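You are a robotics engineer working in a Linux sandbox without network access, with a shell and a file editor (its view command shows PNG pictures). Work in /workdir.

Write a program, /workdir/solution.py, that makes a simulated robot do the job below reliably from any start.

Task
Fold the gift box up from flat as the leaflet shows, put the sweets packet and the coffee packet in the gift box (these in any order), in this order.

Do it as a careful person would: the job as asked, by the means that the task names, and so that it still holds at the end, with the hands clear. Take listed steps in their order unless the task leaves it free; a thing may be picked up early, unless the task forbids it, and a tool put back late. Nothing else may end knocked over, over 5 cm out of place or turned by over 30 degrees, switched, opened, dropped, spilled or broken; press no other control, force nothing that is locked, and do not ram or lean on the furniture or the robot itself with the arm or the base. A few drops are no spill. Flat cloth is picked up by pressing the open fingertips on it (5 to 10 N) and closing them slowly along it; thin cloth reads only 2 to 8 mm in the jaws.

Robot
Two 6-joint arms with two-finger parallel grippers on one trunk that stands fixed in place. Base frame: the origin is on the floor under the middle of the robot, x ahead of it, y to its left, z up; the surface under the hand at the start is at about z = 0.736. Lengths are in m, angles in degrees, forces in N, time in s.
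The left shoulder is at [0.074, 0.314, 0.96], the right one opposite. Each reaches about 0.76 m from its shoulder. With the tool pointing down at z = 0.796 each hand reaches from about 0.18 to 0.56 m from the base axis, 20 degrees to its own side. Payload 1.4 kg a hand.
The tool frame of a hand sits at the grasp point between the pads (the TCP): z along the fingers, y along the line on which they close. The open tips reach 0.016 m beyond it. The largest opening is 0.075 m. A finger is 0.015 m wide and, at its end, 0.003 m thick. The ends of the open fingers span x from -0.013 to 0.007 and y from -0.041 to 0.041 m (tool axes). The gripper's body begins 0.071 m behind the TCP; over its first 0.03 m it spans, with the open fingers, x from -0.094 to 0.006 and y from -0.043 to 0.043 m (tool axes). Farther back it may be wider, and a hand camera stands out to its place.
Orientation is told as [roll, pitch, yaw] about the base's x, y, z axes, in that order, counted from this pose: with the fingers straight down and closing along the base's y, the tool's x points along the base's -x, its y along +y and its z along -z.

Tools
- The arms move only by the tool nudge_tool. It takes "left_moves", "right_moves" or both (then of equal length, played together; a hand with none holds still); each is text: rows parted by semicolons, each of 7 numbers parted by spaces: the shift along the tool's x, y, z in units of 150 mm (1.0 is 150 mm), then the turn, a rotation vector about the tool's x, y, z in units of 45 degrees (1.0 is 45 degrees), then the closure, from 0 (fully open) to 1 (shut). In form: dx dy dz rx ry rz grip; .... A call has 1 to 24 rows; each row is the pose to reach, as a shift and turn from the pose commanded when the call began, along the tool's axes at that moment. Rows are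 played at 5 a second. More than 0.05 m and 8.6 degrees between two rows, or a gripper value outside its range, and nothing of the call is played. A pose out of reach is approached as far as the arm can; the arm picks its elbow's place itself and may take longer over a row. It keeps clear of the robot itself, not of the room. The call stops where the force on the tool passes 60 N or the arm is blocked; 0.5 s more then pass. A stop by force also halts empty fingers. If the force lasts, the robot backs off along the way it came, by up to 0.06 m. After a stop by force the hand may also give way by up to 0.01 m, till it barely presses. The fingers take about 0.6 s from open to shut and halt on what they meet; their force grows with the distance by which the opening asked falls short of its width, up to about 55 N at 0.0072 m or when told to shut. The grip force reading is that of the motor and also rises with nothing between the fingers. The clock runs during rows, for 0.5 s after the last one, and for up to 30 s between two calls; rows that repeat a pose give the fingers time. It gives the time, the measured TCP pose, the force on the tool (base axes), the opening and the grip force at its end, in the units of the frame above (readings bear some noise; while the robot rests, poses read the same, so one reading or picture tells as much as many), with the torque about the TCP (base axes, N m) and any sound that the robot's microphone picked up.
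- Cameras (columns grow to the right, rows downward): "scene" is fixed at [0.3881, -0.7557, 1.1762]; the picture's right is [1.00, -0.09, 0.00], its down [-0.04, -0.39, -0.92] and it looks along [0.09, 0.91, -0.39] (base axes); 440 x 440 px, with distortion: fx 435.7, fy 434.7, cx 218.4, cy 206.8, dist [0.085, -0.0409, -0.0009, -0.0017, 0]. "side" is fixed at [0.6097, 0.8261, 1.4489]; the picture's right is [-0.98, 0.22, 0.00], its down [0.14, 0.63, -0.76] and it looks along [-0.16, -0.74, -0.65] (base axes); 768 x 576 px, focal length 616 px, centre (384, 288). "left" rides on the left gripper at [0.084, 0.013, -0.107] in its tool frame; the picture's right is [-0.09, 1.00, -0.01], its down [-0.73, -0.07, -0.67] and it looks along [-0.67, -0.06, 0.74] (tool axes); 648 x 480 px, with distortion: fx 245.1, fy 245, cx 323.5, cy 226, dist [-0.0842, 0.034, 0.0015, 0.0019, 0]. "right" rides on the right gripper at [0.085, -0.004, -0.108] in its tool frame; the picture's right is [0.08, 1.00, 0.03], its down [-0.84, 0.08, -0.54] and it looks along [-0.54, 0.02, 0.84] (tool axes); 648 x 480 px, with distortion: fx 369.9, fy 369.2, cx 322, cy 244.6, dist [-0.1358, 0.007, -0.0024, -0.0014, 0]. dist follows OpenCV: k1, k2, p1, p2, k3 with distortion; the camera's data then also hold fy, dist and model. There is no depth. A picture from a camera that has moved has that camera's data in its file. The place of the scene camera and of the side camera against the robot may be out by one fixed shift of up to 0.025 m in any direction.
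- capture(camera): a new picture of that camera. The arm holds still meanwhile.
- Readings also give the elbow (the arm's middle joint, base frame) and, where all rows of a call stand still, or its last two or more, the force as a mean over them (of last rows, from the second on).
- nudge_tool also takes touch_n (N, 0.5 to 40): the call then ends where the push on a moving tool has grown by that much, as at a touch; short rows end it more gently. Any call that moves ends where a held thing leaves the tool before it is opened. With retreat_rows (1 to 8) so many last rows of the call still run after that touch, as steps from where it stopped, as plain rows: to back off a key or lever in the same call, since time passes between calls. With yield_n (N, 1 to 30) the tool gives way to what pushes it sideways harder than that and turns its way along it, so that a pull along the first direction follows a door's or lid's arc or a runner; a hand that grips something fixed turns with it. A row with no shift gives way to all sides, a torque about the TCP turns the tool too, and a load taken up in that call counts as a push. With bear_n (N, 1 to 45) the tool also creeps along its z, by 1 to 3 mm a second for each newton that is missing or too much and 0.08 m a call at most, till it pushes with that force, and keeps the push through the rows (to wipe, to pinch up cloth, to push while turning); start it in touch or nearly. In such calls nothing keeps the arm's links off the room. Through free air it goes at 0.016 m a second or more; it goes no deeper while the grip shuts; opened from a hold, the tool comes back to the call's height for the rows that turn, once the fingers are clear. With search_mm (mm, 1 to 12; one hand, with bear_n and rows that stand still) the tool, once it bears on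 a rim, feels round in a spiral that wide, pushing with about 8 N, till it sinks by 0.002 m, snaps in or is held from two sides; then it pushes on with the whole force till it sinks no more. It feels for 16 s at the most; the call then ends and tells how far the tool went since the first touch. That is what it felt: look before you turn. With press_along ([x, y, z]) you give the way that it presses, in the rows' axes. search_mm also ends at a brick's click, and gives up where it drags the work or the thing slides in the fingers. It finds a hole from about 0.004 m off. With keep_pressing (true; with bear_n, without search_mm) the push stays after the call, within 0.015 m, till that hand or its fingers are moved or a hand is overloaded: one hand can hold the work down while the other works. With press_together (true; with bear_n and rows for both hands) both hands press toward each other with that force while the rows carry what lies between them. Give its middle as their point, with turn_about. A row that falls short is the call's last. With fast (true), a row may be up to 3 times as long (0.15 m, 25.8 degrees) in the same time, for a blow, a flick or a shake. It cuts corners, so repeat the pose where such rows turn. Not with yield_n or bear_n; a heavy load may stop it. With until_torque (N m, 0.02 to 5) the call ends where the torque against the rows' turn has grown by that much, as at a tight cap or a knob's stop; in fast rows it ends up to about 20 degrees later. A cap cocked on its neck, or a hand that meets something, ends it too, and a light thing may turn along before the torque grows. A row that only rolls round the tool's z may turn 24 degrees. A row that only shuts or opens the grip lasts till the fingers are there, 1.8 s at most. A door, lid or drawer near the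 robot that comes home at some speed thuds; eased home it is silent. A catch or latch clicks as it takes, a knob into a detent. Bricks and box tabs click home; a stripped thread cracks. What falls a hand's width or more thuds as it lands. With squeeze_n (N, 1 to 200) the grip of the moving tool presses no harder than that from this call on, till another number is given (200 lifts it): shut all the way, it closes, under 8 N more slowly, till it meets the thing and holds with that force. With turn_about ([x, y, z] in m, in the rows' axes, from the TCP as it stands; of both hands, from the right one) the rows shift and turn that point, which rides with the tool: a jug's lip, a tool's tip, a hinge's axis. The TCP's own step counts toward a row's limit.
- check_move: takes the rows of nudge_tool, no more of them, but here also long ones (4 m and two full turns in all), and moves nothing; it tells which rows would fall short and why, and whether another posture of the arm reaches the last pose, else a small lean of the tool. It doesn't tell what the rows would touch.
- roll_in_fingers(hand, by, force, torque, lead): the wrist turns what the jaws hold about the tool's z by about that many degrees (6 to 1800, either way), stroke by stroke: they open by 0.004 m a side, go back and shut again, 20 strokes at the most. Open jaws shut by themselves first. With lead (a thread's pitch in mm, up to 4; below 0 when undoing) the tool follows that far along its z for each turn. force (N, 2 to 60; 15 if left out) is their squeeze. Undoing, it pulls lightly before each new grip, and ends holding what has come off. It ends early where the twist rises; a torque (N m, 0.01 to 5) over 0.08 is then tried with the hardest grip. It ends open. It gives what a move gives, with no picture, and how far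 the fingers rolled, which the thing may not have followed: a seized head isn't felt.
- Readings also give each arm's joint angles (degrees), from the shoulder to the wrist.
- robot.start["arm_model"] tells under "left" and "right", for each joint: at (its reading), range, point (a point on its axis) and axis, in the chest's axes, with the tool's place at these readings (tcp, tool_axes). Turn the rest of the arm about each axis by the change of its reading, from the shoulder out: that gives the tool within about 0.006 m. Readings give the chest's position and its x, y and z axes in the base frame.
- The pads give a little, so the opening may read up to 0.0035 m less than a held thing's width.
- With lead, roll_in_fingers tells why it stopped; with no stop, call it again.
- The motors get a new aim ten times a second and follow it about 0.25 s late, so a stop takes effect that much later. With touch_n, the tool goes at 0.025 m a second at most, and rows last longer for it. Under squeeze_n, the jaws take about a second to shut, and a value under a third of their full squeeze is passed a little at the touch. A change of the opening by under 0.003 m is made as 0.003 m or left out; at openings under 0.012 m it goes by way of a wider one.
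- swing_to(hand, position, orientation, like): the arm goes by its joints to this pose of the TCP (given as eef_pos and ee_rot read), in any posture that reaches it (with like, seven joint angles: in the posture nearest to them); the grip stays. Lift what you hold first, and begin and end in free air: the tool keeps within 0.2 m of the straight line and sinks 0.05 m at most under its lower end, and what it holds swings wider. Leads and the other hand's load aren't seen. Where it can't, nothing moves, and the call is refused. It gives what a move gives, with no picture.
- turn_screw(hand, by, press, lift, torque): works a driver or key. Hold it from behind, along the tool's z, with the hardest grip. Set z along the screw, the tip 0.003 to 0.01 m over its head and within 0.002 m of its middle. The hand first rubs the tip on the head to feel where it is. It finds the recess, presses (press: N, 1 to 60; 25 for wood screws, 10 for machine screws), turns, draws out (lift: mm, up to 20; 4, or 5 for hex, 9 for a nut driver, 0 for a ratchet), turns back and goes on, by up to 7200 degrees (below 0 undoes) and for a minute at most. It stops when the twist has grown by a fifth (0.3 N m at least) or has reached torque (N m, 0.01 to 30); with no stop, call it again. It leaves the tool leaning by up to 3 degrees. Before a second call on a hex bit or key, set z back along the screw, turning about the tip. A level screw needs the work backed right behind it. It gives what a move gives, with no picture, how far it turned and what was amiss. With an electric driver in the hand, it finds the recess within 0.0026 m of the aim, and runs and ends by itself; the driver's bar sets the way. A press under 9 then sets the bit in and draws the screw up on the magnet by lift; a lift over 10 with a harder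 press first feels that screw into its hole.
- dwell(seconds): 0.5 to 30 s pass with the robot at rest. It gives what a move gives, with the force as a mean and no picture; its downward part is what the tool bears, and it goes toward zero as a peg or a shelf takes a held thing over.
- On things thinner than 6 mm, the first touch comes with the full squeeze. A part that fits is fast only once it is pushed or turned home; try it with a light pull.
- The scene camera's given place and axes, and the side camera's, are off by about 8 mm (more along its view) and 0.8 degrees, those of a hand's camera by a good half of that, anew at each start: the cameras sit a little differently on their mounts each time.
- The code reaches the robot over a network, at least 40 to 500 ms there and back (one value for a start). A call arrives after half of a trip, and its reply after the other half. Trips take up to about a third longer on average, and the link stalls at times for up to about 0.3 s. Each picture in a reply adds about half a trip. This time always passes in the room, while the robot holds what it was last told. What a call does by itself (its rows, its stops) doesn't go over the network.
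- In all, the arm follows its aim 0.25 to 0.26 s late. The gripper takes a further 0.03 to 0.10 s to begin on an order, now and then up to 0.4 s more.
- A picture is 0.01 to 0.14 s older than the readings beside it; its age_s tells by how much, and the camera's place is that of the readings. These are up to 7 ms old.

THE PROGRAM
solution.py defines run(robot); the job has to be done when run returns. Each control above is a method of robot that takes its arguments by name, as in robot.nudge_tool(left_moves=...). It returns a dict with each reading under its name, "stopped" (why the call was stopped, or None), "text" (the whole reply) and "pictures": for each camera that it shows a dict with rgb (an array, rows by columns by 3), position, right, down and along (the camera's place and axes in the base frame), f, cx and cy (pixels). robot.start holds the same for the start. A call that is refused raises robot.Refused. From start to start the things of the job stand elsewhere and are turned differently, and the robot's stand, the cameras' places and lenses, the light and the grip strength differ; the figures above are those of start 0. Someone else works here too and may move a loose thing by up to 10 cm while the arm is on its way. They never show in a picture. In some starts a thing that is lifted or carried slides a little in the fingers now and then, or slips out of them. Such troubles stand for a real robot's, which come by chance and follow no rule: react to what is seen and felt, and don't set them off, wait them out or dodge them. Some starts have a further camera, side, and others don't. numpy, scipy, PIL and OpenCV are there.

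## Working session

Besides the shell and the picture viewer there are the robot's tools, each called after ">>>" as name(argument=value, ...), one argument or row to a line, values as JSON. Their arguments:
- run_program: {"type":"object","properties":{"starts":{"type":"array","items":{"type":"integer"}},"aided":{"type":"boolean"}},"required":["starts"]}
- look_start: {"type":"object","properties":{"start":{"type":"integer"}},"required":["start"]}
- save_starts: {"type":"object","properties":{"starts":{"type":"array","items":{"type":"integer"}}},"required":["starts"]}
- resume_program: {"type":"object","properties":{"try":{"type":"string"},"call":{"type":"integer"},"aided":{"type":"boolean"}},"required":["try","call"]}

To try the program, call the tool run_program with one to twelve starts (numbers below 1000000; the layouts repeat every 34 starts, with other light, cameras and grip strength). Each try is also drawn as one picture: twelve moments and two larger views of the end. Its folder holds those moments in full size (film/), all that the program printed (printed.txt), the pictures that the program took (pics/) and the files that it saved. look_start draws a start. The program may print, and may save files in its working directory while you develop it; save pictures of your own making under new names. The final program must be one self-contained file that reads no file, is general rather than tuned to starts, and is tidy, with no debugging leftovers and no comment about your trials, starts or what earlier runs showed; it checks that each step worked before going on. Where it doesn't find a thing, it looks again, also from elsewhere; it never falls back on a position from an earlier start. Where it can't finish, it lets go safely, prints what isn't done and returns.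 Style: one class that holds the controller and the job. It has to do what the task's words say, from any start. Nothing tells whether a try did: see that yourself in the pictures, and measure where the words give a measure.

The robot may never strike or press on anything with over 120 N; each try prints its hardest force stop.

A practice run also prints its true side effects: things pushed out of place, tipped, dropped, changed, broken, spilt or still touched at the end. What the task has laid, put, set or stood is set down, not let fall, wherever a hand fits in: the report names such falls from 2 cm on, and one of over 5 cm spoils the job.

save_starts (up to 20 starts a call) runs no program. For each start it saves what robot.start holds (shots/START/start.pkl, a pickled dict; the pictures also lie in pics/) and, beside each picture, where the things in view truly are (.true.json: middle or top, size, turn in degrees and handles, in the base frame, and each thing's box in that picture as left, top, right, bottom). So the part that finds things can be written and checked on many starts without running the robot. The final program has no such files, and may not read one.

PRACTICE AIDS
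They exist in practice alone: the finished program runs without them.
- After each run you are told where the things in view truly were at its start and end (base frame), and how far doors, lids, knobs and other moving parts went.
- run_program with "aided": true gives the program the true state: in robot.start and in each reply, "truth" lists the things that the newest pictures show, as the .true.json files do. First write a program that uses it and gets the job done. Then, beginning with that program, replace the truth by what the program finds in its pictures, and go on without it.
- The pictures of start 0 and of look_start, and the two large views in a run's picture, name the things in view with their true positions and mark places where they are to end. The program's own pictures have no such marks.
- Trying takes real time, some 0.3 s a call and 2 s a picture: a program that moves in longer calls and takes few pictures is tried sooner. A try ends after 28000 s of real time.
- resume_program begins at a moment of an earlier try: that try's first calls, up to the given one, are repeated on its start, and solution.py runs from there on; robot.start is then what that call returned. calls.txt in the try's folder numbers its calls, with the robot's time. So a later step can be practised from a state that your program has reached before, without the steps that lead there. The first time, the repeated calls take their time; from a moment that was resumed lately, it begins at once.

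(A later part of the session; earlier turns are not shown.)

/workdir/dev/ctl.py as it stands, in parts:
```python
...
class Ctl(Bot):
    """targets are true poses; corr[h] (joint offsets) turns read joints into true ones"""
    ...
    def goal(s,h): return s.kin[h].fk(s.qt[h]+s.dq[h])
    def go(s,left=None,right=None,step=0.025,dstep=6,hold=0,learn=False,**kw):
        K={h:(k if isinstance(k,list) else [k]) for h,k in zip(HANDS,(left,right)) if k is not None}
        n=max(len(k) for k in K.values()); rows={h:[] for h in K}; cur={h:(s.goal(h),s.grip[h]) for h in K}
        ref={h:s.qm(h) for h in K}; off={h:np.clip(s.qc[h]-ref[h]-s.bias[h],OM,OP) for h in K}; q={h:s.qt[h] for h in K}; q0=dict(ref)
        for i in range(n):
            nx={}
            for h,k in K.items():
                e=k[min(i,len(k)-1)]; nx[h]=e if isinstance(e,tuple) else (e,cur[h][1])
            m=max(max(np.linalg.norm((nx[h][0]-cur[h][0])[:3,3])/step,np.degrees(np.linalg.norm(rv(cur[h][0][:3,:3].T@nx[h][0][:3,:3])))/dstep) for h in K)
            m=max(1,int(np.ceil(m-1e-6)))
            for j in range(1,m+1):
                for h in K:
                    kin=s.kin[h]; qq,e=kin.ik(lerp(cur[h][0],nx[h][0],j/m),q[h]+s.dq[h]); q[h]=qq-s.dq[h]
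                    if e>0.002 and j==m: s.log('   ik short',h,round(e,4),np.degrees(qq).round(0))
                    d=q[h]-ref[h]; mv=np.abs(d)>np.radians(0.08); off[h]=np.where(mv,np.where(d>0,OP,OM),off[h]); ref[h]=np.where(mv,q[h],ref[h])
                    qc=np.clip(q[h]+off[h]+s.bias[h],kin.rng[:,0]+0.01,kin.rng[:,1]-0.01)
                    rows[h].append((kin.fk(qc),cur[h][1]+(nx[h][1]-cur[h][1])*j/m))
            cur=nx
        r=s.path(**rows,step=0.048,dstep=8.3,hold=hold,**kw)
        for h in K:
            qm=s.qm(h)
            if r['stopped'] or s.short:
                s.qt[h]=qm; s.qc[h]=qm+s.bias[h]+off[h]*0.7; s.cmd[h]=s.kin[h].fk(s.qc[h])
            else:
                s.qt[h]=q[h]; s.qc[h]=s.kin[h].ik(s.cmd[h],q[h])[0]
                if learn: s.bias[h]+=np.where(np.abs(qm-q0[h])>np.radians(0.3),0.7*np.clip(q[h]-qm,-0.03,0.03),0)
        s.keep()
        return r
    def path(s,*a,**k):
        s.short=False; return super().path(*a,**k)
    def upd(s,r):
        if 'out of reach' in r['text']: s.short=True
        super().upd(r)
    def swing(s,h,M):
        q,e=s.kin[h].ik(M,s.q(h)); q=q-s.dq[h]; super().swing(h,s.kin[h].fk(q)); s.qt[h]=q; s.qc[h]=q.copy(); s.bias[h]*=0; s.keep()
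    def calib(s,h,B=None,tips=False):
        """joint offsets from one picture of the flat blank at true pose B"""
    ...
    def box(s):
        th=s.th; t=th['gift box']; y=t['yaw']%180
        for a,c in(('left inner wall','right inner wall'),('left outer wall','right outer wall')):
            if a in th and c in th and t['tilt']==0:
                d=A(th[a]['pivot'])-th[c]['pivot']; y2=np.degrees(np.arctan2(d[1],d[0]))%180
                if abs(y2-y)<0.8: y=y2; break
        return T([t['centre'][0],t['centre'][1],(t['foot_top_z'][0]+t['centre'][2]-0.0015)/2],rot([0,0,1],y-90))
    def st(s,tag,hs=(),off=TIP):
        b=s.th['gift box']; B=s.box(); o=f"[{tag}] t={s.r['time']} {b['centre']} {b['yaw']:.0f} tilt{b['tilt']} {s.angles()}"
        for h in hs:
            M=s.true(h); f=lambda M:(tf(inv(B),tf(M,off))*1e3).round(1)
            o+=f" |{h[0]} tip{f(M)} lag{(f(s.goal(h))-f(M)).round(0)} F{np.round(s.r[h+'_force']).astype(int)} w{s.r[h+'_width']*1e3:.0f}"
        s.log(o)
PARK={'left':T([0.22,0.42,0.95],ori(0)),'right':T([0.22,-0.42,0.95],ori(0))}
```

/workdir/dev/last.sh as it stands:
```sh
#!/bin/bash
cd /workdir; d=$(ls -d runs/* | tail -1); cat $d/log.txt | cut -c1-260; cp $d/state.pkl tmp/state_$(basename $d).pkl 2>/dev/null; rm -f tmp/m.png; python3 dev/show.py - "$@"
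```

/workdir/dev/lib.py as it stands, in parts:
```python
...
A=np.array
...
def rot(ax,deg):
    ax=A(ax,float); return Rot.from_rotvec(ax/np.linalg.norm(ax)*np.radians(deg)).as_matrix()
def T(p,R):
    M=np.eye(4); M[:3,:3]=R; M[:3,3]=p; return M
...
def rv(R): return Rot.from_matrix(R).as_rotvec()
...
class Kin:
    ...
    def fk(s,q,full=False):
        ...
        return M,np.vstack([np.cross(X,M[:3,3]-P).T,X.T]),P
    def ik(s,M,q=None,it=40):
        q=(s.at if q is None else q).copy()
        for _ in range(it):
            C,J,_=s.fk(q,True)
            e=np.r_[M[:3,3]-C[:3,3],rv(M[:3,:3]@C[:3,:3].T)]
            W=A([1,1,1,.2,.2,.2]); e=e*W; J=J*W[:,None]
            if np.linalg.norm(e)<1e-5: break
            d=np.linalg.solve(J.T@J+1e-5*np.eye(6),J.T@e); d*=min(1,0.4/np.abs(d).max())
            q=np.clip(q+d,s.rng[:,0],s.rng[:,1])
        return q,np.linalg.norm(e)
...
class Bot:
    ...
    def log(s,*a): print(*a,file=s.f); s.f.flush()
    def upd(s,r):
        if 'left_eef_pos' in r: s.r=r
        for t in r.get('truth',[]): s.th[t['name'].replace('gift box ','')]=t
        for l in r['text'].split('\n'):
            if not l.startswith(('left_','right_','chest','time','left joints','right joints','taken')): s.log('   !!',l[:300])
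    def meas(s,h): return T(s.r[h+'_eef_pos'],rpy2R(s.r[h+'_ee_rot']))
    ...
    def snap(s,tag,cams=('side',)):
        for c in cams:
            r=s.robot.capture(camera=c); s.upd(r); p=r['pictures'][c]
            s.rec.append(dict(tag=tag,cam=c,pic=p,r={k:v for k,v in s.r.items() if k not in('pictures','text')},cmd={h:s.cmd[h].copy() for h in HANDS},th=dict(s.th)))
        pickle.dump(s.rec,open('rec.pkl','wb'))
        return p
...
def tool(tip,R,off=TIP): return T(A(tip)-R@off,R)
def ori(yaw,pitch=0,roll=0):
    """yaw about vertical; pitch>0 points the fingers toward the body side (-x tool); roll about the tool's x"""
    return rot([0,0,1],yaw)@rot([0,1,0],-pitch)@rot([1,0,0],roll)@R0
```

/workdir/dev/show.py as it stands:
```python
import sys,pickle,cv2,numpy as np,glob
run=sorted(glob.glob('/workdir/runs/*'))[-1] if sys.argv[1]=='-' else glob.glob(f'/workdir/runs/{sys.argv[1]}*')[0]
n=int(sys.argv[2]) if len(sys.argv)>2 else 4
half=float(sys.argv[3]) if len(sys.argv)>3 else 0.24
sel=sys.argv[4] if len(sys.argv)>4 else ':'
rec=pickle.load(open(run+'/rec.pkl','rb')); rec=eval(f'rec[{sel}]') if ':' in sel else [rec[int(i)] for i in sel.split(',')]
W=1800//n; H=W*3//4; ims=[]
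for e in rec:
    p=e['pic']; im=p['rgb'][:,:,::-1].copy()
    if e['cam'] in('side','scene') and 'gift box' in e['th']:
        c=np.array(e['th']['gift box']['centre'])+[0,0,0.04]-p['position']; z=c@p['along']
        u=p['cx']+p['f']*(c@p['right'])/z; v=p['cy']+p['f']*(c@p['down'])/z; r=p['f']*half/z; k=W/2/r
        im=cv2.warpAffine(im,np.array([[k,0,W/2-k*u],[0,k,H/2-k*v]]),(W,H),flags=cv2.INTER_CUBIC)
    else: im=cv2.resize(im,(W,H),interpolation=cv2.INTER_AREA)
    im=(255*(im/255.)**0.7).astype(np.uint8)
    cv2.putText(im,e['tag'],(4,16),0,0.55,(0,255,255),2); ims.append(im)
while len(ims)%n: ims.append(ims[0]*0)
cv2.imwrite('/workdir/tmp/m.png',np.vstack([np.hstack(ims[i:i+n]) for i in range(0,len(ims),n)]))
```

```bash
/workdir/dev/last.sh 4 0.17
```

```text
   !! right hand out of reach, approached as far as the arm can: row 11 (row 11: the arm would meet the robot's body; short by 0.007 m and 6.0 degrees)
tips left [ 2.9 -2.5  3.9]
cal left res 0.32 n 172 dq [-0.5  1.1 -0.3  1.1  1.   1. ] chg [-0.8  8.1 -8.1]
[hold] t=45.6 [0.408, -0.098, 0.732] -88 tilt0 FW=9 |l tip[21.3 86.3  2.5] lag[ -4.   4. -22.] F[-5  5 13] w0
   !! right hand out of reach, approached as far as the arm can: row 1 (row 1: the arm would meet the robot's body; short by 0.009 m and 2.0 degrees)
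[low] t=46.5 [0.409, -0.098, 0.732] -88 tilt0 FW=9 |r tip[-141.5  -67.6   50.9] lag[0. 0. 0.] F[ 2 -1  4] w0
   !! right hand out of reach, approached as far as the arm can: row 1 (row 1: the arm would meet the robot's body; short by 0.016 m and 2.0 degrees)
[under] t=47.4 [0.409, -0.098, 0.732] -88 tilt0 FW=9 |r tip[-141.5  -67.6   50.9] lag[0. 0. 0.] F[ 2 -1  4] w0
   !! right hand out of reach, approached as far as the arm can: row 1 (row 1: the arm would meet the robot's body; short by 0.016 m and 1.0 degrees)
[a45] t=48.4 [0.409, -0.098, 0.732] -88 tilt0 FW=9 |r tip[-141.5  -67.6   50.9] lag[0. 0. 0.] F[1 0 4] w0
   !! right hand out of reach, approached as far as the arm can: row 8 (row 8: the arm would meet the robot's body; short by 0.01 m and 4.0 degrees)
[rel] t=50.7 [0.409, -0.098, 0.732] -88 tilt0 FW=8 |r tip[-112.3  -76.7   17.1] lag[0. 0. 0.] F[ 3 -1  5] w0
   !! right hand out of reach, approached as far as the arm can: row 1 (row 1: the arm would meet the robot's body; short by 0.013 m and 1.0 degrees)
[a70] t=51.5 [0.409, -0.098, 0.732] -88 tilt0 FW=8 |r tip[-111.6  -76.6   17.5] lag[0. 0. 0.] F[3 0 4] w0
   !! right hand out of reach, approached as far as the arm can: row 11 (row 11: the arm would meet the robot's body; short by 0.005 m and 2.0 degrees)
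[rel] t=54.5 [0.409, -0.098, 0.732] -88 tilt0 FW=8 |r tip[-111.8  -73.7   24.2] lag[0. 0. 0.] F[2 0 5] w0
   !! right hand out of reach, approached as far as the arm can: row 1 (row 1: the arm would meet the robot's body; short by 0.012 m and 2.0 degrees)
[a90] t=55.4 [0.409, -0.098, 0.732] -88 tilt0 FW=8 |r tip[-110.6  -72.5   22.5] lag[0. 0. 0.] F[ 1 -1  5] w0
[rel] t=58.5 [0.409, -0.099, 0.732] -88 tilt0 FW=8 |r tip[-108.6  -68.9   26.7] lag[8. 4. 4.] F[ 1 -1  4] w0
[a110] t=61.0 [0.409, -0.099, 0.732] -88 tilt0 FW=8 |r tip[-56.6 -61.3  48.7] lag[-2. -3. -9.] F[-6 -1  1] w0
[rel] t=63.1 [0.409, -0.099, 0.732] -88 tilt0 FW=8 |r tip[-93.8 -64.7  42.2] lag[ 4.  0. -4.] F[ 4  1 -3] w0
[a130] t=65.5 [0.409, -0.099, 0.732] -88 tilt0 FW=8 |r tip[-43.9 -61.   41.7] lag[-3. -3. -9.] F[-6 -1  1] w0
[rel] t=67.7 [0.409, -0.099, 0.732] -88 tilt0 FW=8 |r tip[-74.1 -62.2  49.9] lag[-2. -2. -8.] F[ 6  1 -1] w0
[a150] t=70.1 [0.409, -0.099, 0.732] -88 tilt0 FW=8 |r tip[-35.2 -61.3  30.1] lag[-3. -3. -8.] F[-6 -1  3] w0
[rel] t=72.3 [0.409, -0.099, 0.732] -88 tilt0 FW=8 |r tip[-61.8 -61.9  49.4] lag[-0. -3. -9.] F[ 7  2 -3] w0
[10s] t=82.9 [0.409, -0.099, 0.732] -88 tilt0 FW=8
[40s] t=113.5 [0.41, -0.099, 0.732] -88 tilt0 FW=8
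```

View /workdir/tmp/m.png

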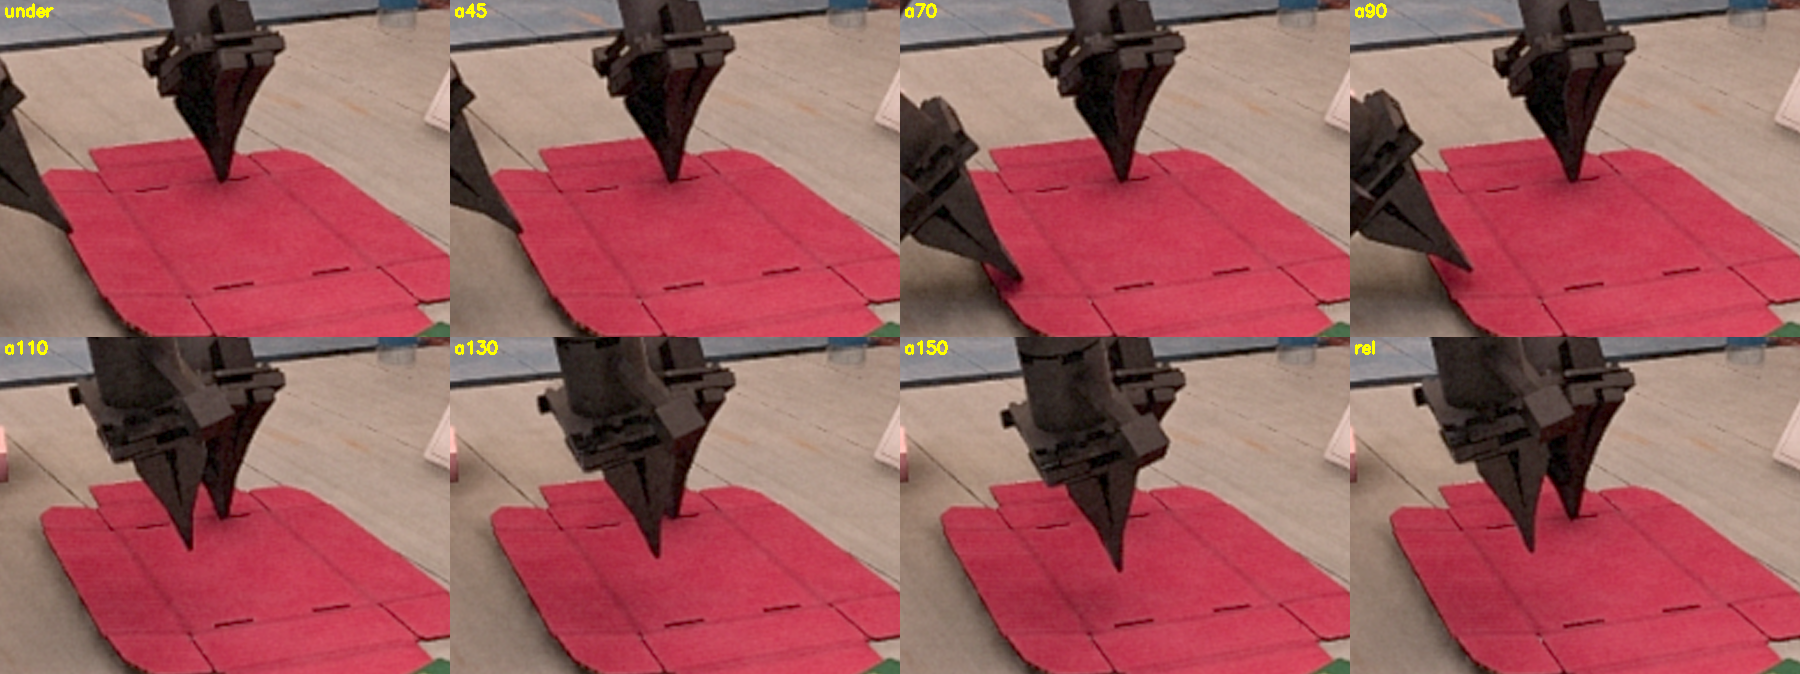

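```bash
cd /workdir; sed -n 20,29p runs/009_start4/calls.txt | tr '\n' ';'; cat > solution.py <<'E'
import sys; sys.path.insert(0,'/workdir/dev')
from ctl import *
def run(robot):
    b=Ctl(robot)
    def fr():
        global B,RB
        B=b.box(); RB=B[:3,:3]
    P=lambda x,y,z:(B@A([x,y,z,1]))[:3]
    fr()
    F=A([-0.003,0.0375,0.016]); r=['right']; y=-0.03
    M=b.goal('right'); piv=P(-0.055,-0.03,-0.03)
    for a in (10,20,28):
        Rr=rot(RB[:,1],a); b.go(right=T(piv-Rr@piv,Rr)@M,dstep=2.5); b.st(f'roll{a+24}',r,F)
    b.snap('roll',['scene'])
    b.go(right=(b.goal('right'),0),hold=3,squeeze_n=200); b.st('open')
    b.go(right=T([0,0,0.09],np.eye(3))@b.goal('right')); b.st('up'); fr()
    def wall(th,d=0.02,tilt=None,dz=0):   # TCP on the wall at d from the hinge
        t=np.radians(th); return T(P(-0.0665-d*np.cos(t),y,0.0015+d*np.sin(t)+dz),RB@ori(90,0,th-90 if tilt is None else tilt))
    b.go(right=[wall(40,0.10,-20),wall(40,0.04,-20)],learn=True); b.st('pre',r); b.snap('pre',['scene'])
    b.go(right=(wall(62,0.03,-20),1),step=0.004,hold=3,squeeze_n=20); b.st('pinch',r); b.snap('pinch',['scene'])
    for a in (90,105,120,135):
        b.go(right=[wall(t,0.03,dz=-0.003) for t in np.linspace(a-20,a,4)]); b.st(f'a{a}',r); b.snap(f'a{a}',['scene'])
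        b.go(right=[wall(a-20,0.03),(wall(a-20,0.03),0.4)],hold=3); b.st(f'rel',r); fr()
        if a<135: b.go(right=(wall(a-20,0.03),1),hold=3)
    b.upd(robot.dwell(seconds=10)); b.st('10s'); b.upd(robot.dwell(seconds=30)); b.st('40s');b.snap('rel',['scene'])
E
```

```text
20 25.8 s nudge_tool;21 27.6 s nudge_tool;22 27.7 s capture;23 29.3 s nudge_tool;24 30.3 s nudge_tool;25 32.1 s nudge_tool;26 34.2 s nudge_tool;27 34.3 s capture;28 36.0 s nudge_tool;29 37.6 s nudge_tool;
```

>>> resume_program(
  try="runs/009_start4",
  call=26,
  aided=true,
)

```text
start 4: the program ran to its end; ended at 116 s after 28 calls; force stops 1, the hardest at 60 N; side effects: giftbox front is still touched; picture: runs/011_start4/film.png
truly, at the start (base frame, m): gift box middle [0.407, -0.094, 0.732], turned -87.0 degrees; sweets packet middle [0.253, 0.223, 0.745], turned -95.0 degrees; gift box inside top [0.411, -0.094, 0.734], turned -87.0 degrees; coffee packet middle [0.424, -0.394, 0.749], turned 28.0 degrees; gift box left front ear middle [0.306, 0.036, 0.732], turned to 0.0 degrees (shut 90.0, open 0.0); gift box left outer wall middle [0.4, 0.044, 0.732], turned to 0.0 degrees (shut 90.0, open 0.0); gift box left wall top middle [0.398, 0.076, 0.732], turned to 0.0 degrees (shut 90.0, open 0.0); gift box left inner wall middle [0.397, 0.108, 0.732], turned to 0.0 degrees (shut 90.0, open 0.0); gift box front wall middle [0.311, -0.099, 0.732], turned to 0.0 degrees (shut 90.0, open 0.0); gift box right front ear middle [0.319, -0.233, 0.732], turned to 0.0 degrees (shut 90.0, open 0.0); gift box right wall top middle [0.415, -0.263, 0.732], turned to 0.0 degrees (shut 90.0, open 0.0); gift box left back ear middle [0.494, 0.045, 0.732], turned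 to 0.0 degrees (shut 90.0, open 0.0); gift box right outer wall middle [0.414, -0.231, 0.732], turned to 0.0 degrees (shut 90.0, open 0.0); gift box right inner wall middle [0.417, -0.295, 0.732], turned to 0.0 degrees (shut 90.0, open 0.0); gift box back wall middle [0.502, -0.089, 0.732], turned to 0.0 degrees (shut 90.0, open 0.0); gift box right back ear middle [0.508, -0.224, 0.732], turned to 0.0 degrees (shut 90.0, open 0.0)
truly, at the end (base frame, m): gift box middle [0.681, -0.039, 0.732], turned -86.0 degrees; sweets packet middle [0.253, 0.223, 0.745], turned -95.0 degrees; gift box inside top [0.685, -0.038, 0.734], turned -86.0 degrees; coffee packet middle [0.424, -0.394, 0.749], turned 28.0 degrees; gift box front wall middle [0.586, -0.045, 0.739], turned to 14.3 degrees (shut 90.0, open 0.0); gift box right front ear middle [0.596, -0.179, 0.739], turned to 0.4 degrees (shut 90.0, open 0.0); gift box right outer wall middle [0.689, -0.176, 0.732], turned to 0.0 degrees (shut 90.0, open 0.0); gift box right wall top middle [0.691, -0.208, 0.732], turned to -0.1 degrees (shut 90.0, open 0.0); gift box right inner wall middle [0.693, -0.24, 0.732], turned to -0.0 degrees (shut 90.0, open 0.0); gift box left front ear middle [0.579, 0.09, 0.739], turned to 0.3 degrees (shut 90.0, open 0.0); gift box right back ear middle [0.783, -0.167, 0.732], turned to 0.1 degrees (shut 90.0, open 0.0); gift box left outer wall middle [0.672, 0.099, 0.732], turned to 0.0 degrees (shut 90.0, open 0.0); gift box back wall middle [0.776, -0.033, 0.732], turned to -0.1 degrees (shut 90.0, open 0.0); gift box left wall top middle [0.67, 0.131, 0.732], turned to -0.0 degrees (shut 90.0, open 0.0); gift box left inner wall middle [0.669, 0.163, 0.732], turned to -0.0 degrees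 (shut 90.0, open 0.0); gift box left back ear middle [0.767, 0.101, 0.732], turned to 0.2 degrees (shut 90.0, open 0.0)
truly, parts that move: gift box left front ear turns from 90 (shut) to 0 (open) degrees: 0 at the start, 0 to 0.3 on the way, 0.3 at the end; gift box left outer wall turns from 90 (shut) to 0 (open) degrees: 0 at the start, 0 to 0.3 on the way, 0 at the end; gift box left wall top turns from 90 (shut) to 0 (open) degrees: 0 at the start, 0 to 0 on the way, -0 at the end; gift box left inner wall turns from 90 (shut) to 0 (open) degrees: 0 at the start, 0 to 0 on the way, -0 at the end; gift box front wall turns from 90 (shut) to 0 (open) degrees: 0 at the start, 0 to 48 on the way, 14.3 at the end; gift box right front ear turns from 90 (shut) to 0 (open) degrees: 0 at the start, 0 to 0.5 on the way, 0.4 at the end; gift box right wall top turns from 90 (shut) to 0 (open) degrees: 0 at the start, -0.1 to 0 on the way, -0.1 at the end; gift box left back ear turns from 90 (shut) to 0 (open) degrees: 0 at the start, 0 to 0.2 on the way, 0.2 at the end
```

```bash
/workdir/dev/last.sh 4 0.17
```

```text
[roll34] t=35.6 [0.406, -0.093, 0.732] -88 tilt0 FW=44 |r tip[-116.5  -22.9   41.5] lag[ 4.  1. -3.] F[-6 -1 12] w64
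   ik short right 0.0203 [ 31.  71.  56.  88.  73. -69.]
[roll44] t=37.3 [0.426, -0.084, 0.732] -90 tilt0 FW=16 |r tip[-104.9  -23.6   34.6] lag[-4. -6.  1.] F[-23 -11  17] w29
   ik short right 0.1248 [ 29.  89.  18.  88.  71. -73.]
   !! right hand out of reach, approached as far as the arm can: row 5 (row 5: joint 4 at its end (1 is at the shoulder); short by 0.014 m and 2.0 degrees)
   !! stops so far: 1, the hardest at 60 N
   !! stopped in row 5 (right hand): the force on the tool passed its limit at 60 N (the readings are from after the stop); the commanded pose is now the measured one
   STOP stopped in row 5 (right hand): the force on the tool passed its limit at 60 N (the readings are from after the stop); the commanded pose is now the measured one
[roll52] t=38.9 [0.497, -0.041, 0.732] -93 tilt0 FW=16 |r tip[-95.5 -25.9  21.8] lag[0. 0. 0.] F[10  5  3] w0
   !! stops so far: 1, the hardest at 60 N
[open] t=41.3 [0.532, -0.033, 0.732] -93 tilt0 FW=16
   ik short right 0.1188 [ 29.  70.  25.  88.  69. -68.]
   !! stops so far: 1, the hardest at 60 N
[up] t=42.8 [0.535, -0.032, 0.732] -93 tilt0 FW=16
   !! stops so far: 1, the hardest at 60 N
[pre] t=45.4 [0.535, -0.032, 0.732] -93 tilt0 FW=16 |r tip[-115.   -28.4   12.4] lag[23.  1. -0.] F[-12  -5  11] w75
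   !! stops so far: 1, the hardest at 60 N
[pinch] t=48.0 [0.535, -0.032, 0.732] -93 tilt0 FW=16 |r tip[-104.1  -32.6    6.8] lag[29.  6.  6.] F[-11  -1   9] w40
   !! stops so far: 1, the hardest at 60 N
[a90] t=50.2 [0.581, -0.03, 0.732] -89 tilt0 FW=39 |r tip[-103.   -33.    22.6] lag[-11.  10. -10.] F[-10  -4   6] w20
   !! stops so far: 1, the hardest at 60 N
[rel] t=52.7 [0.58, -0.031, 0.732] -89 tilt0 FW=17 |r tip[-115.4  -34.2   12.2] lag[-3. 13.  2.] F[5 5 1] w45
   !! stops so far: 1, the hardest at 60 N
   ik short right 0.0053 [ 32.  96.   2.  88.  89. -60.]
   ik short right 0.0234 [ 30.  92.   2.  88.  86. -61.]
   ik short right 0.0408 [ 29.  92.   2.  88.  83. -63.]
   !! stops so far: 1, the hardest at 60 N
[a105] t=57.5 [0.63, -0.03, 0.732] -86 tilt0 FW=48 |r tip[-96.7 -34.   26. ] lag[-29.   6. -24.] F[ 2  6 12] w17
   ik short right 0.2688 [ 33. 118.   2.  88.  93. -59.]
   ik short right 0.2688 [ 33. 118.   2.  88.  93. -59.]
   !! stops so far: 2, the hardest at 60 N
   !! stopped in row 7 (right hand): the arm was blocked (hand on something outside); the commanded pose is now the measured one
   STOP stopped in row 7 (right hand): the arm was blocked (hand on something outside); the commanded pose is now the measured one
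[rel] t=59.6 [0.633, -0.034, 0.733] -87 tilt1 BW=-1 |r tip[-122.7  -36.6  -12.5] lag[0. 0. 0.] F[ 4 10 30] w45
   ik short right 0.0223 [ 29.  91.   2.  82.  92. -64.]
   !! stops so far: 2, the hardest at 60 N
   ik short right 0.0646 [ 27.  92.   2.  88.  86. -66.]
   ik short right 0.0783 [ 26.  93.   2.  88.  83. -67.]
   ik short right 0.0943 [ 26.  93.   2.  88.  81. -69.]
   ik short right 0.1119 [ 25.  94.   2.  88.  79. -71.]
   !! stops so far: 2, the hardest at 60 N
[a120] t=64.9 [0.661, -0.038, 0.732] -87 tilt0 FW=14 |r tip[-133.1  -39.3    4.8] lag[-12.  -6. -15.] F[4 2 5] w0
   ik short right 0.0641 [ 27.  92.   2.  88.  86. -66.]
   ik short right 0.0641 [ 27.  92.   2.  88.  86. -66.]
   !! stops so far: 2, the hardest at 60 N
[rel] t=67.3 [0.672, -0.038, 0.733] -87 tilt0 FW=13 |r tip[-146.2  -42.5   16. ] lag[ -6.  -1. -10.] F[ 1  1 -2] w44
   ik short right 0.0953 [ 25.  92.   2.  88.  86. -68.]
   !! stops so far: 2, the hardest at 60 N
   ik short right 0.1251 [ 24.  93.   2.  88.  81. -71.]
   ik short right 0.1409 [ 23.  94.   2.  88.  80. -72.]
   ik short right 0.1579 [ 23.  94.   2.  88.  78. -74.]
   ik short right 0.1758 [ 22.  95.   2.  88.  76. -76.]
   !! stops so far: 2, the hardest at 60 N
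[a135] t=72.5 [0.672, -0.038, 0.732] -87 tilt0 FW=13 |r tip[-136.6  -53.9    4.1] lag[-16.  -7. -25.] F[-4 -2  5] w0
   ik short right 0.1249 [ 24.  93.   2.  88.  81. -71.]
   ik short right 0.1249 [ 24.  93.   2.  88.  81. -71.]
   !! stops so far: 2, the hardest at 60 N
[rel] t=75.1 [0.681, -0.038, 0.732] -87 tilt0 FW=14 |r tip[-148.6  -55.3   13.1] lag[ -9.  -3. -18.] F[ 2  0 -2] w44
   !! stops so far: 2, the hardest at 60 N
[10s] t=85.7 [0.681, -0.039, 0.732] -87 tilt0 FW=14
   !! stops so far: 2, the hardest at 60 N
[40s] t=116.3 [0.681, -0.039, 0.732] -86 tilt0 FW=14
```

View /workdir/tmp/m.png

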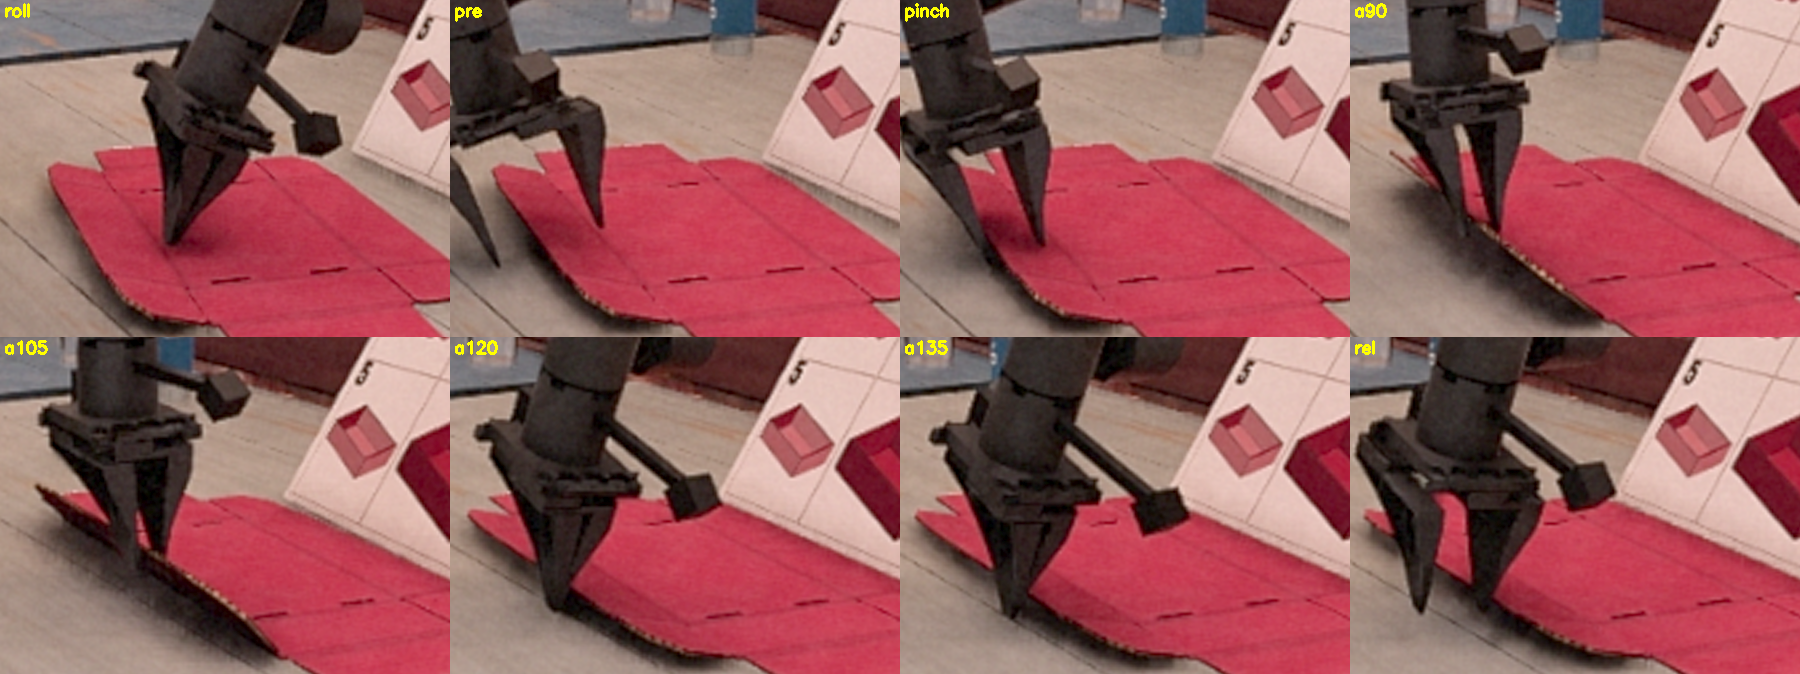

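```bash
cd /workdir; python3 - <<'E'
import re
s=open('dev/lib.py').read()
a=s.index("    def ik(s,M"); b=s.index("HANDS=")
s=s[:a]+'''    def ik(s,M,q=None,it=30,margin=0.0):
        lo,hi=s.rng[:,0]+margin,s.rng[:,1]-margin; lo=lo.copy(); lo[2]=max(lo[2],0.25*(margin>0))
        q=np.clip(s.at if q is None else q,lo,hi); W=A([1,1,1,.05,.05,.05])
        for _ in range(it):
            C,J,_=s.fk(q,True)
            e=np.r_[M[:3,3]-C[:3,3],rv(M[:3,:3]@C[:3,:3].T)]*W; J=J*W[:,None]
            if np.linalg.norm(e)<1e-5: break
            free=np.ones(6,bool)
            for _ in range(3):
                Jf=J*free; d=np.linalg.solve(Jf.T@Jf+(2e-6+0.05*np.linalg.norm(e)**1.5)*np.eye(6),Jf.T@e)
                bad=((q<=lo+1e-9)&(d<0))|((q>=hi-1e-9)&(d>0))
                if not (bad&free).any(): break
                free&=~bad
            if np.abs(d).max()<1e-5: break
            q=np.clip(q+d*min(1,0.4/np.abs(d).max()),lo,hi)
        return q,np.linalg.norm(e)
'''+s[b:]
s=s.replace("'right joints','taken')","'right joints','taken','stops so far')")
open('dev/lib.py','w').write(s)
s=open('dev/ctl.py').read()
s=s.replace("q[h]+s.dq[h]); q[h]=qq-s.dq[h]","q[h]+s.dq[h],margin=0.05); q[h]=qq-s.dq[h]")
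s=s.replace("if e>0.002 and j==m: s.log('   ik short',h,round(e,4),np.degrees(qq).round(0))","if e>0.002 and j==m: s.log('   ik short',h,round(e,4),np.degrees(qq).round(0))\n                    if e>0.02: raise RuntimeError(f'unreachable {h} {np.degrees(qq).round()}')")
open('dev/ctl.py','w').write(s)
E
cat > solution.py <<'E'
import sys; sys.path.insert(0,'/workdir/dev')
from ctl import *
def run(robot):
    b=Ctl(robot); B=b.box(); RB=B[:3,:3]
    P=lambda x,y,z:(B@A([x,y,z,1]))[:3]
    F=A([-0.003,0.0375,0.016]); r=['right']; y=-0.07; RL=RB@ori(-70,35); RR=RB@ori(90,0,-1)
    b.swing('left',PARK['left'])
    b.go(right=tool(P(-0.03,0.03,0.10),RR,F),learn=True); b.calib('right')
    b.go(right=tool(P(-0.131,y,0.03),RR,F),learn=True); b.calib('right')
    b.swing('left',tool(P(0.03,0.11,0.08),RL)); b.calib('left')
    b.go(left=(tool(P(0.03,0.095,0.02),RL),1)); b.go(left=tool(P(0.03,0.095,-0.04),RL),step=0.008); b.st('hold',['left'])
    b.go(right=tool(P(-0.129,y,0.010),RR,F),step=0.01,learn=True)
    b.go(right=tool(P(-0.129,y,-0.03),RR,F),step=0.006); b.go(right=(b.goal('right'),0.2),hold=5,squeeze_n=10)
    M=b.goal('right'); piv=P(-0.055,y,-0.03)
    b.go(right=[T(piv-rot(RB[:,1],a)@piv,rot(RB[:,1],a))@M for a in range(3,34,3)],dstep=3.1); b.st('roll',r,F); b.snap('roll',['scene'])
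    def arc(th,ps,rad): t=np.radians(th); return tool(P(-0.0665-rad*np.cos(t),y,0.0015+rad*np.sin(t)),RB@ori(90,0,ps),F)
    b.go(right=[(arc(45,25,0.050),0.1),(arc(55,15,0.048),0),arc(65,5,0.046),arc(75,0,0.044)],step=0.005); b.st('75',r,F); b.snap('75',['scene'])
    b.go(right=[arc(60,0,0.044),arc(30,0,0.075)],step=0.005); b.st('rel',r,F)
    for a in (90,110,130,150):
        b.go(right=[arc(20,-10,0.07),arc(35,-10,0.048),arc(60,-10,0.044)]+[arc(t,-10,0.042) for t in np.linspace(60,a,4)],step=0.008); b.st(f'a{a}',r,F); b.snap(f'a{a}',['scene'])
        b.go(right=[arc(t,-10,0.042) for t in np.linspace(a,60,4)]+[arc(30,-10,0.075)],step=0.008); b.st('rel')
    b.upd(robot.dwell(seconds=10)); b.st('10s'); b.snap('rel',['scene'])
E
```

```text
(no output)
```

>>> run_program(
  starts=[4],
  aided=true,
)

```text
start 4: the program ran to its end; ended at 69 s after 31 calls; force stops 0; side effects: giftbox is still touched; picture: runs/012_start4/film.png
truly, at the start (base frame, m): gift box middle [0.407, -0.094, 0.732], turned -87.0 degrees; sweets packet middle [0.253, 0.223, 0.745], turned -95.0 degrees; gift box inside top [0.411, -0.094, 0.734], turned -87.0 degrees; coffee packet middle [0.424, -0.394, 0.749], turned 28.0 degrees; gift box left front ear middle [0.306, 0.036, 0.732], turned to 0.0 degrees (shut 90.0, open 0.0); gift box left outer wall middle [0.4, 0.044, 0.732], turned to 0.0 degrees (shut 90.0, open 0.0); gift box left wall top middle [0.398, 0.076, 0.732], turned to 0.0 degrees (shut 90.0, open 0.0); gift box left inner wall middle [0.397, 0.108, 0.732], turned to 0.0 degrees (shut 90.0, open 0.0); gift box front wall middle [0.311, -0.099, 0.732], turned to 0.0 degrees (shut 90.0, open 0.0); gift box right front ear middle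 [0.319, -0.233, 0.732], turned to 0.0 degrees (shut 90.0, open 0.0); gift box right wall top middle [0.415, -0.263, 0.732], turned to 0.0 degrees (shut 90.0, open 0.0); gift box left back ear middle [0.494, 0.045, 0.732], turned to 0.0 degrees (shut 90.0, open 0.0); gift box right outer wall middle [0.414, -0.231, 0.732], turned to 0.0 degrees (shut 90.0, open 0.0); gift box right inner wall middle [0.417, -0.295, 0.732], turned to 0.0 degrees (shut 90.0, open 0.0); gift box back wall middle [0.502, -0.089, 0.732], turned to 0.0 degrees (shut 90.0, open 0.0); gift box right back ear middle [0.508, -0.224, 0.732], turned to 0.0 degrees (shut 90.0, open 0.0)
truly, at the end (base frame, m): gift box middle [0.426, -0.117, 0.732], turned -92.0 degrees; sweets packet middle [0.253, 0.223, 0.745], turned -95.0 degrees; gift box inside top [0.43, -0.118, 0.734], turned -92.0 degrees; coffee packet middle [0.424, -0.394, 0.749], turned 28.0 degrees; gift box left outer wall middle [0.431, 0.02, 0.732], turned to 0.0 degrees (shut 90.0, open 0.0); gift box left wall top middle [0.433, 0.052, 0.732], turned to -0.0 degrees (shut 90.0, open 0.0); gift box left back ear middle [0.526, 0.013, 0.732], turned to 0.0 degrees (shut 90.0, open 0.0); gift box front wall middle [0.33, -0.113, 0.732], turned to 0.0 degrees (shut 90.0, open 0.0); gift box right front ear middle [0.326, -0.248, 0.732], turned to 0.0 degrees (shut 90.0, open 0.0); gift box left inner wall middle [0.434, 0.084, 0.732], turned to -0.0 degrees (shut 90.0, open 0.0); gift box left front ear middle [0.337, 0.021, 0.732], turned to 0.0 degrees (shut 90.0, open 0.0); gift box back wall middle [0.521, -0.121, 0.732], turned to 0.0 degrees (shut 90.0, open 0.0); gift box right outer wall middle [0.42, -0.255, 0.732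], turned to 0.0 degrees (shut 90.0, open 0.0); gift box right wall top middle [0.419, -0.287, 0.732], turned to 0.0 degrees (shut 90.0, open 0.0); gift box right inner wall middle [0.417, -0.319, 0.732], turned to 0.0 degrees (shut 90.0, open 0.0); gift box right back ear middle [0.514, -0.256, 0.732], turned to 0.0 degrees (shut 90.0, open 0.0)
truly, parts that move: gift box left front ear turns from 90 (shut) to 0 (open) degrees: 0 at the start, 0 to 0 on the way, 0 at the end; gift box left outer wall turns from 90 (shut) to 0 (open) degrees: 0 at the start, 0 to 0 on the way, 0 at the end; gift box left wall top turns from 90 (shut) to 0 (open) degrees: 0 at the start, 0 to 0 on the way, -0 at the end; gift box left inner wall turns from 90 (shut) to 0 (open) degrees: 0 at the start, 0 to 0 on the way, -0 at the end; gift box front wall turns from 90 (shut) to 0 (open) degrees: 0 at the start, 0 to 0 on the way, 0 at the end; gift box right front ear turns from 90 (shut) to 0 (open) degrees: 0 at the start, 0 to 0 on the way, 0 at the end; gift box right wall top turns from 90 (shut) to 0 (open) degrees: 0 at the start, 0 to 0 on the way, 0 at the end; gift box left back ear turns from 90 (shut) to 0 (open) degrees: 0 at the start, 0 to 0 on the way, 0 at the end
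```

```bash
/workdir/dev/last.sh 4 0.17
```

```text
tips right [-3.8 -3.1  9.2]
cal right res 0.12 n 148 dq [-0.6  1.2 -1.5  1.9  0.3 -0.5] chg [ 1.5 -5.8 -1.8]
cal right res 0.16 n 128 dq [-1.   1.3 -1.7  2.   0.1 -1.1] chg [ 2.  -0.8  0.4]
tips left [ 1.2 -2.3  4. ]
cal left res 0.16 n 212 dq [-0.8  1.7 -2.7  4.2  0.3  0.9] chg [ 0.4  7.2 -4.1]
[hold] t=13.2 [0.424, -0.115, 0.732] -92 tilt0  |l tip[32.6 94.5  3.6] lag[-29.  23. -44.] F[-7  6 14] w0
[roll] t=21.1 [0.424, -0.116, 0.732] -93 tilt0  |r tip[-125.4  -60.7   37.9] lag[ -2.   1. -28.] F[-4 -1 12] w61
[75] t=25.1 [0.425, -0.117, 0.732] -92 tilt0  |r tip[-89.3 -54.1  44.8] lag[-1. -0. -1.] F[ 6  3 -2] w75
[rel] t=28.3 [0.425, -0.117, 0.732] -92 tilt0  |r tip[-140.3  -58.6   40.9] lag[-3. -1. -2.] F[ 5  4 -3] w75
[a90] t=31.5 [0.425, -0.117, 0.732] -92 tilt0  |r tip[-74.6 -49.7  46.9] lag[-4. -4. -3.] F[-6 -2  0] w75
[rel] t=34.3 [0.425, -0.117, 0.732] -92 tilt0 
[a110] t=38.4 [0.426, -0.117, 0.732] -92 tilt0  |r tip[-63.6 -51.   43.1] lag[-2. -1. -2.] F[-6 -2  1] w75
[rel] t=41.8 [0.426, -0.117, 0.732] -92 tilt0 
[a130] t=46.2 [0.426, -0.117, 0.732] -92 tilt0  |r tip[-49.9 -48.7  36.6] lag[-3. -2. -3.] F[-6 -2  2] w75
[rel] t=50.2 [0.426, -0.117, 0.732] -92 tilt0 
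[a150] t=54.6 [0.426, -0.117, 0.732] -92 tilt0  |r tip[-41.4 -48.3  25.9] lag[-2. -2. -3.] F[-6 -2  2] w75
[rel] t=58.6 [0.426, -0.117, 0.732] -92 tilt0 
[10s] t=69.2 [0.426, -0.117, 0.732] -92 tilt0 
```

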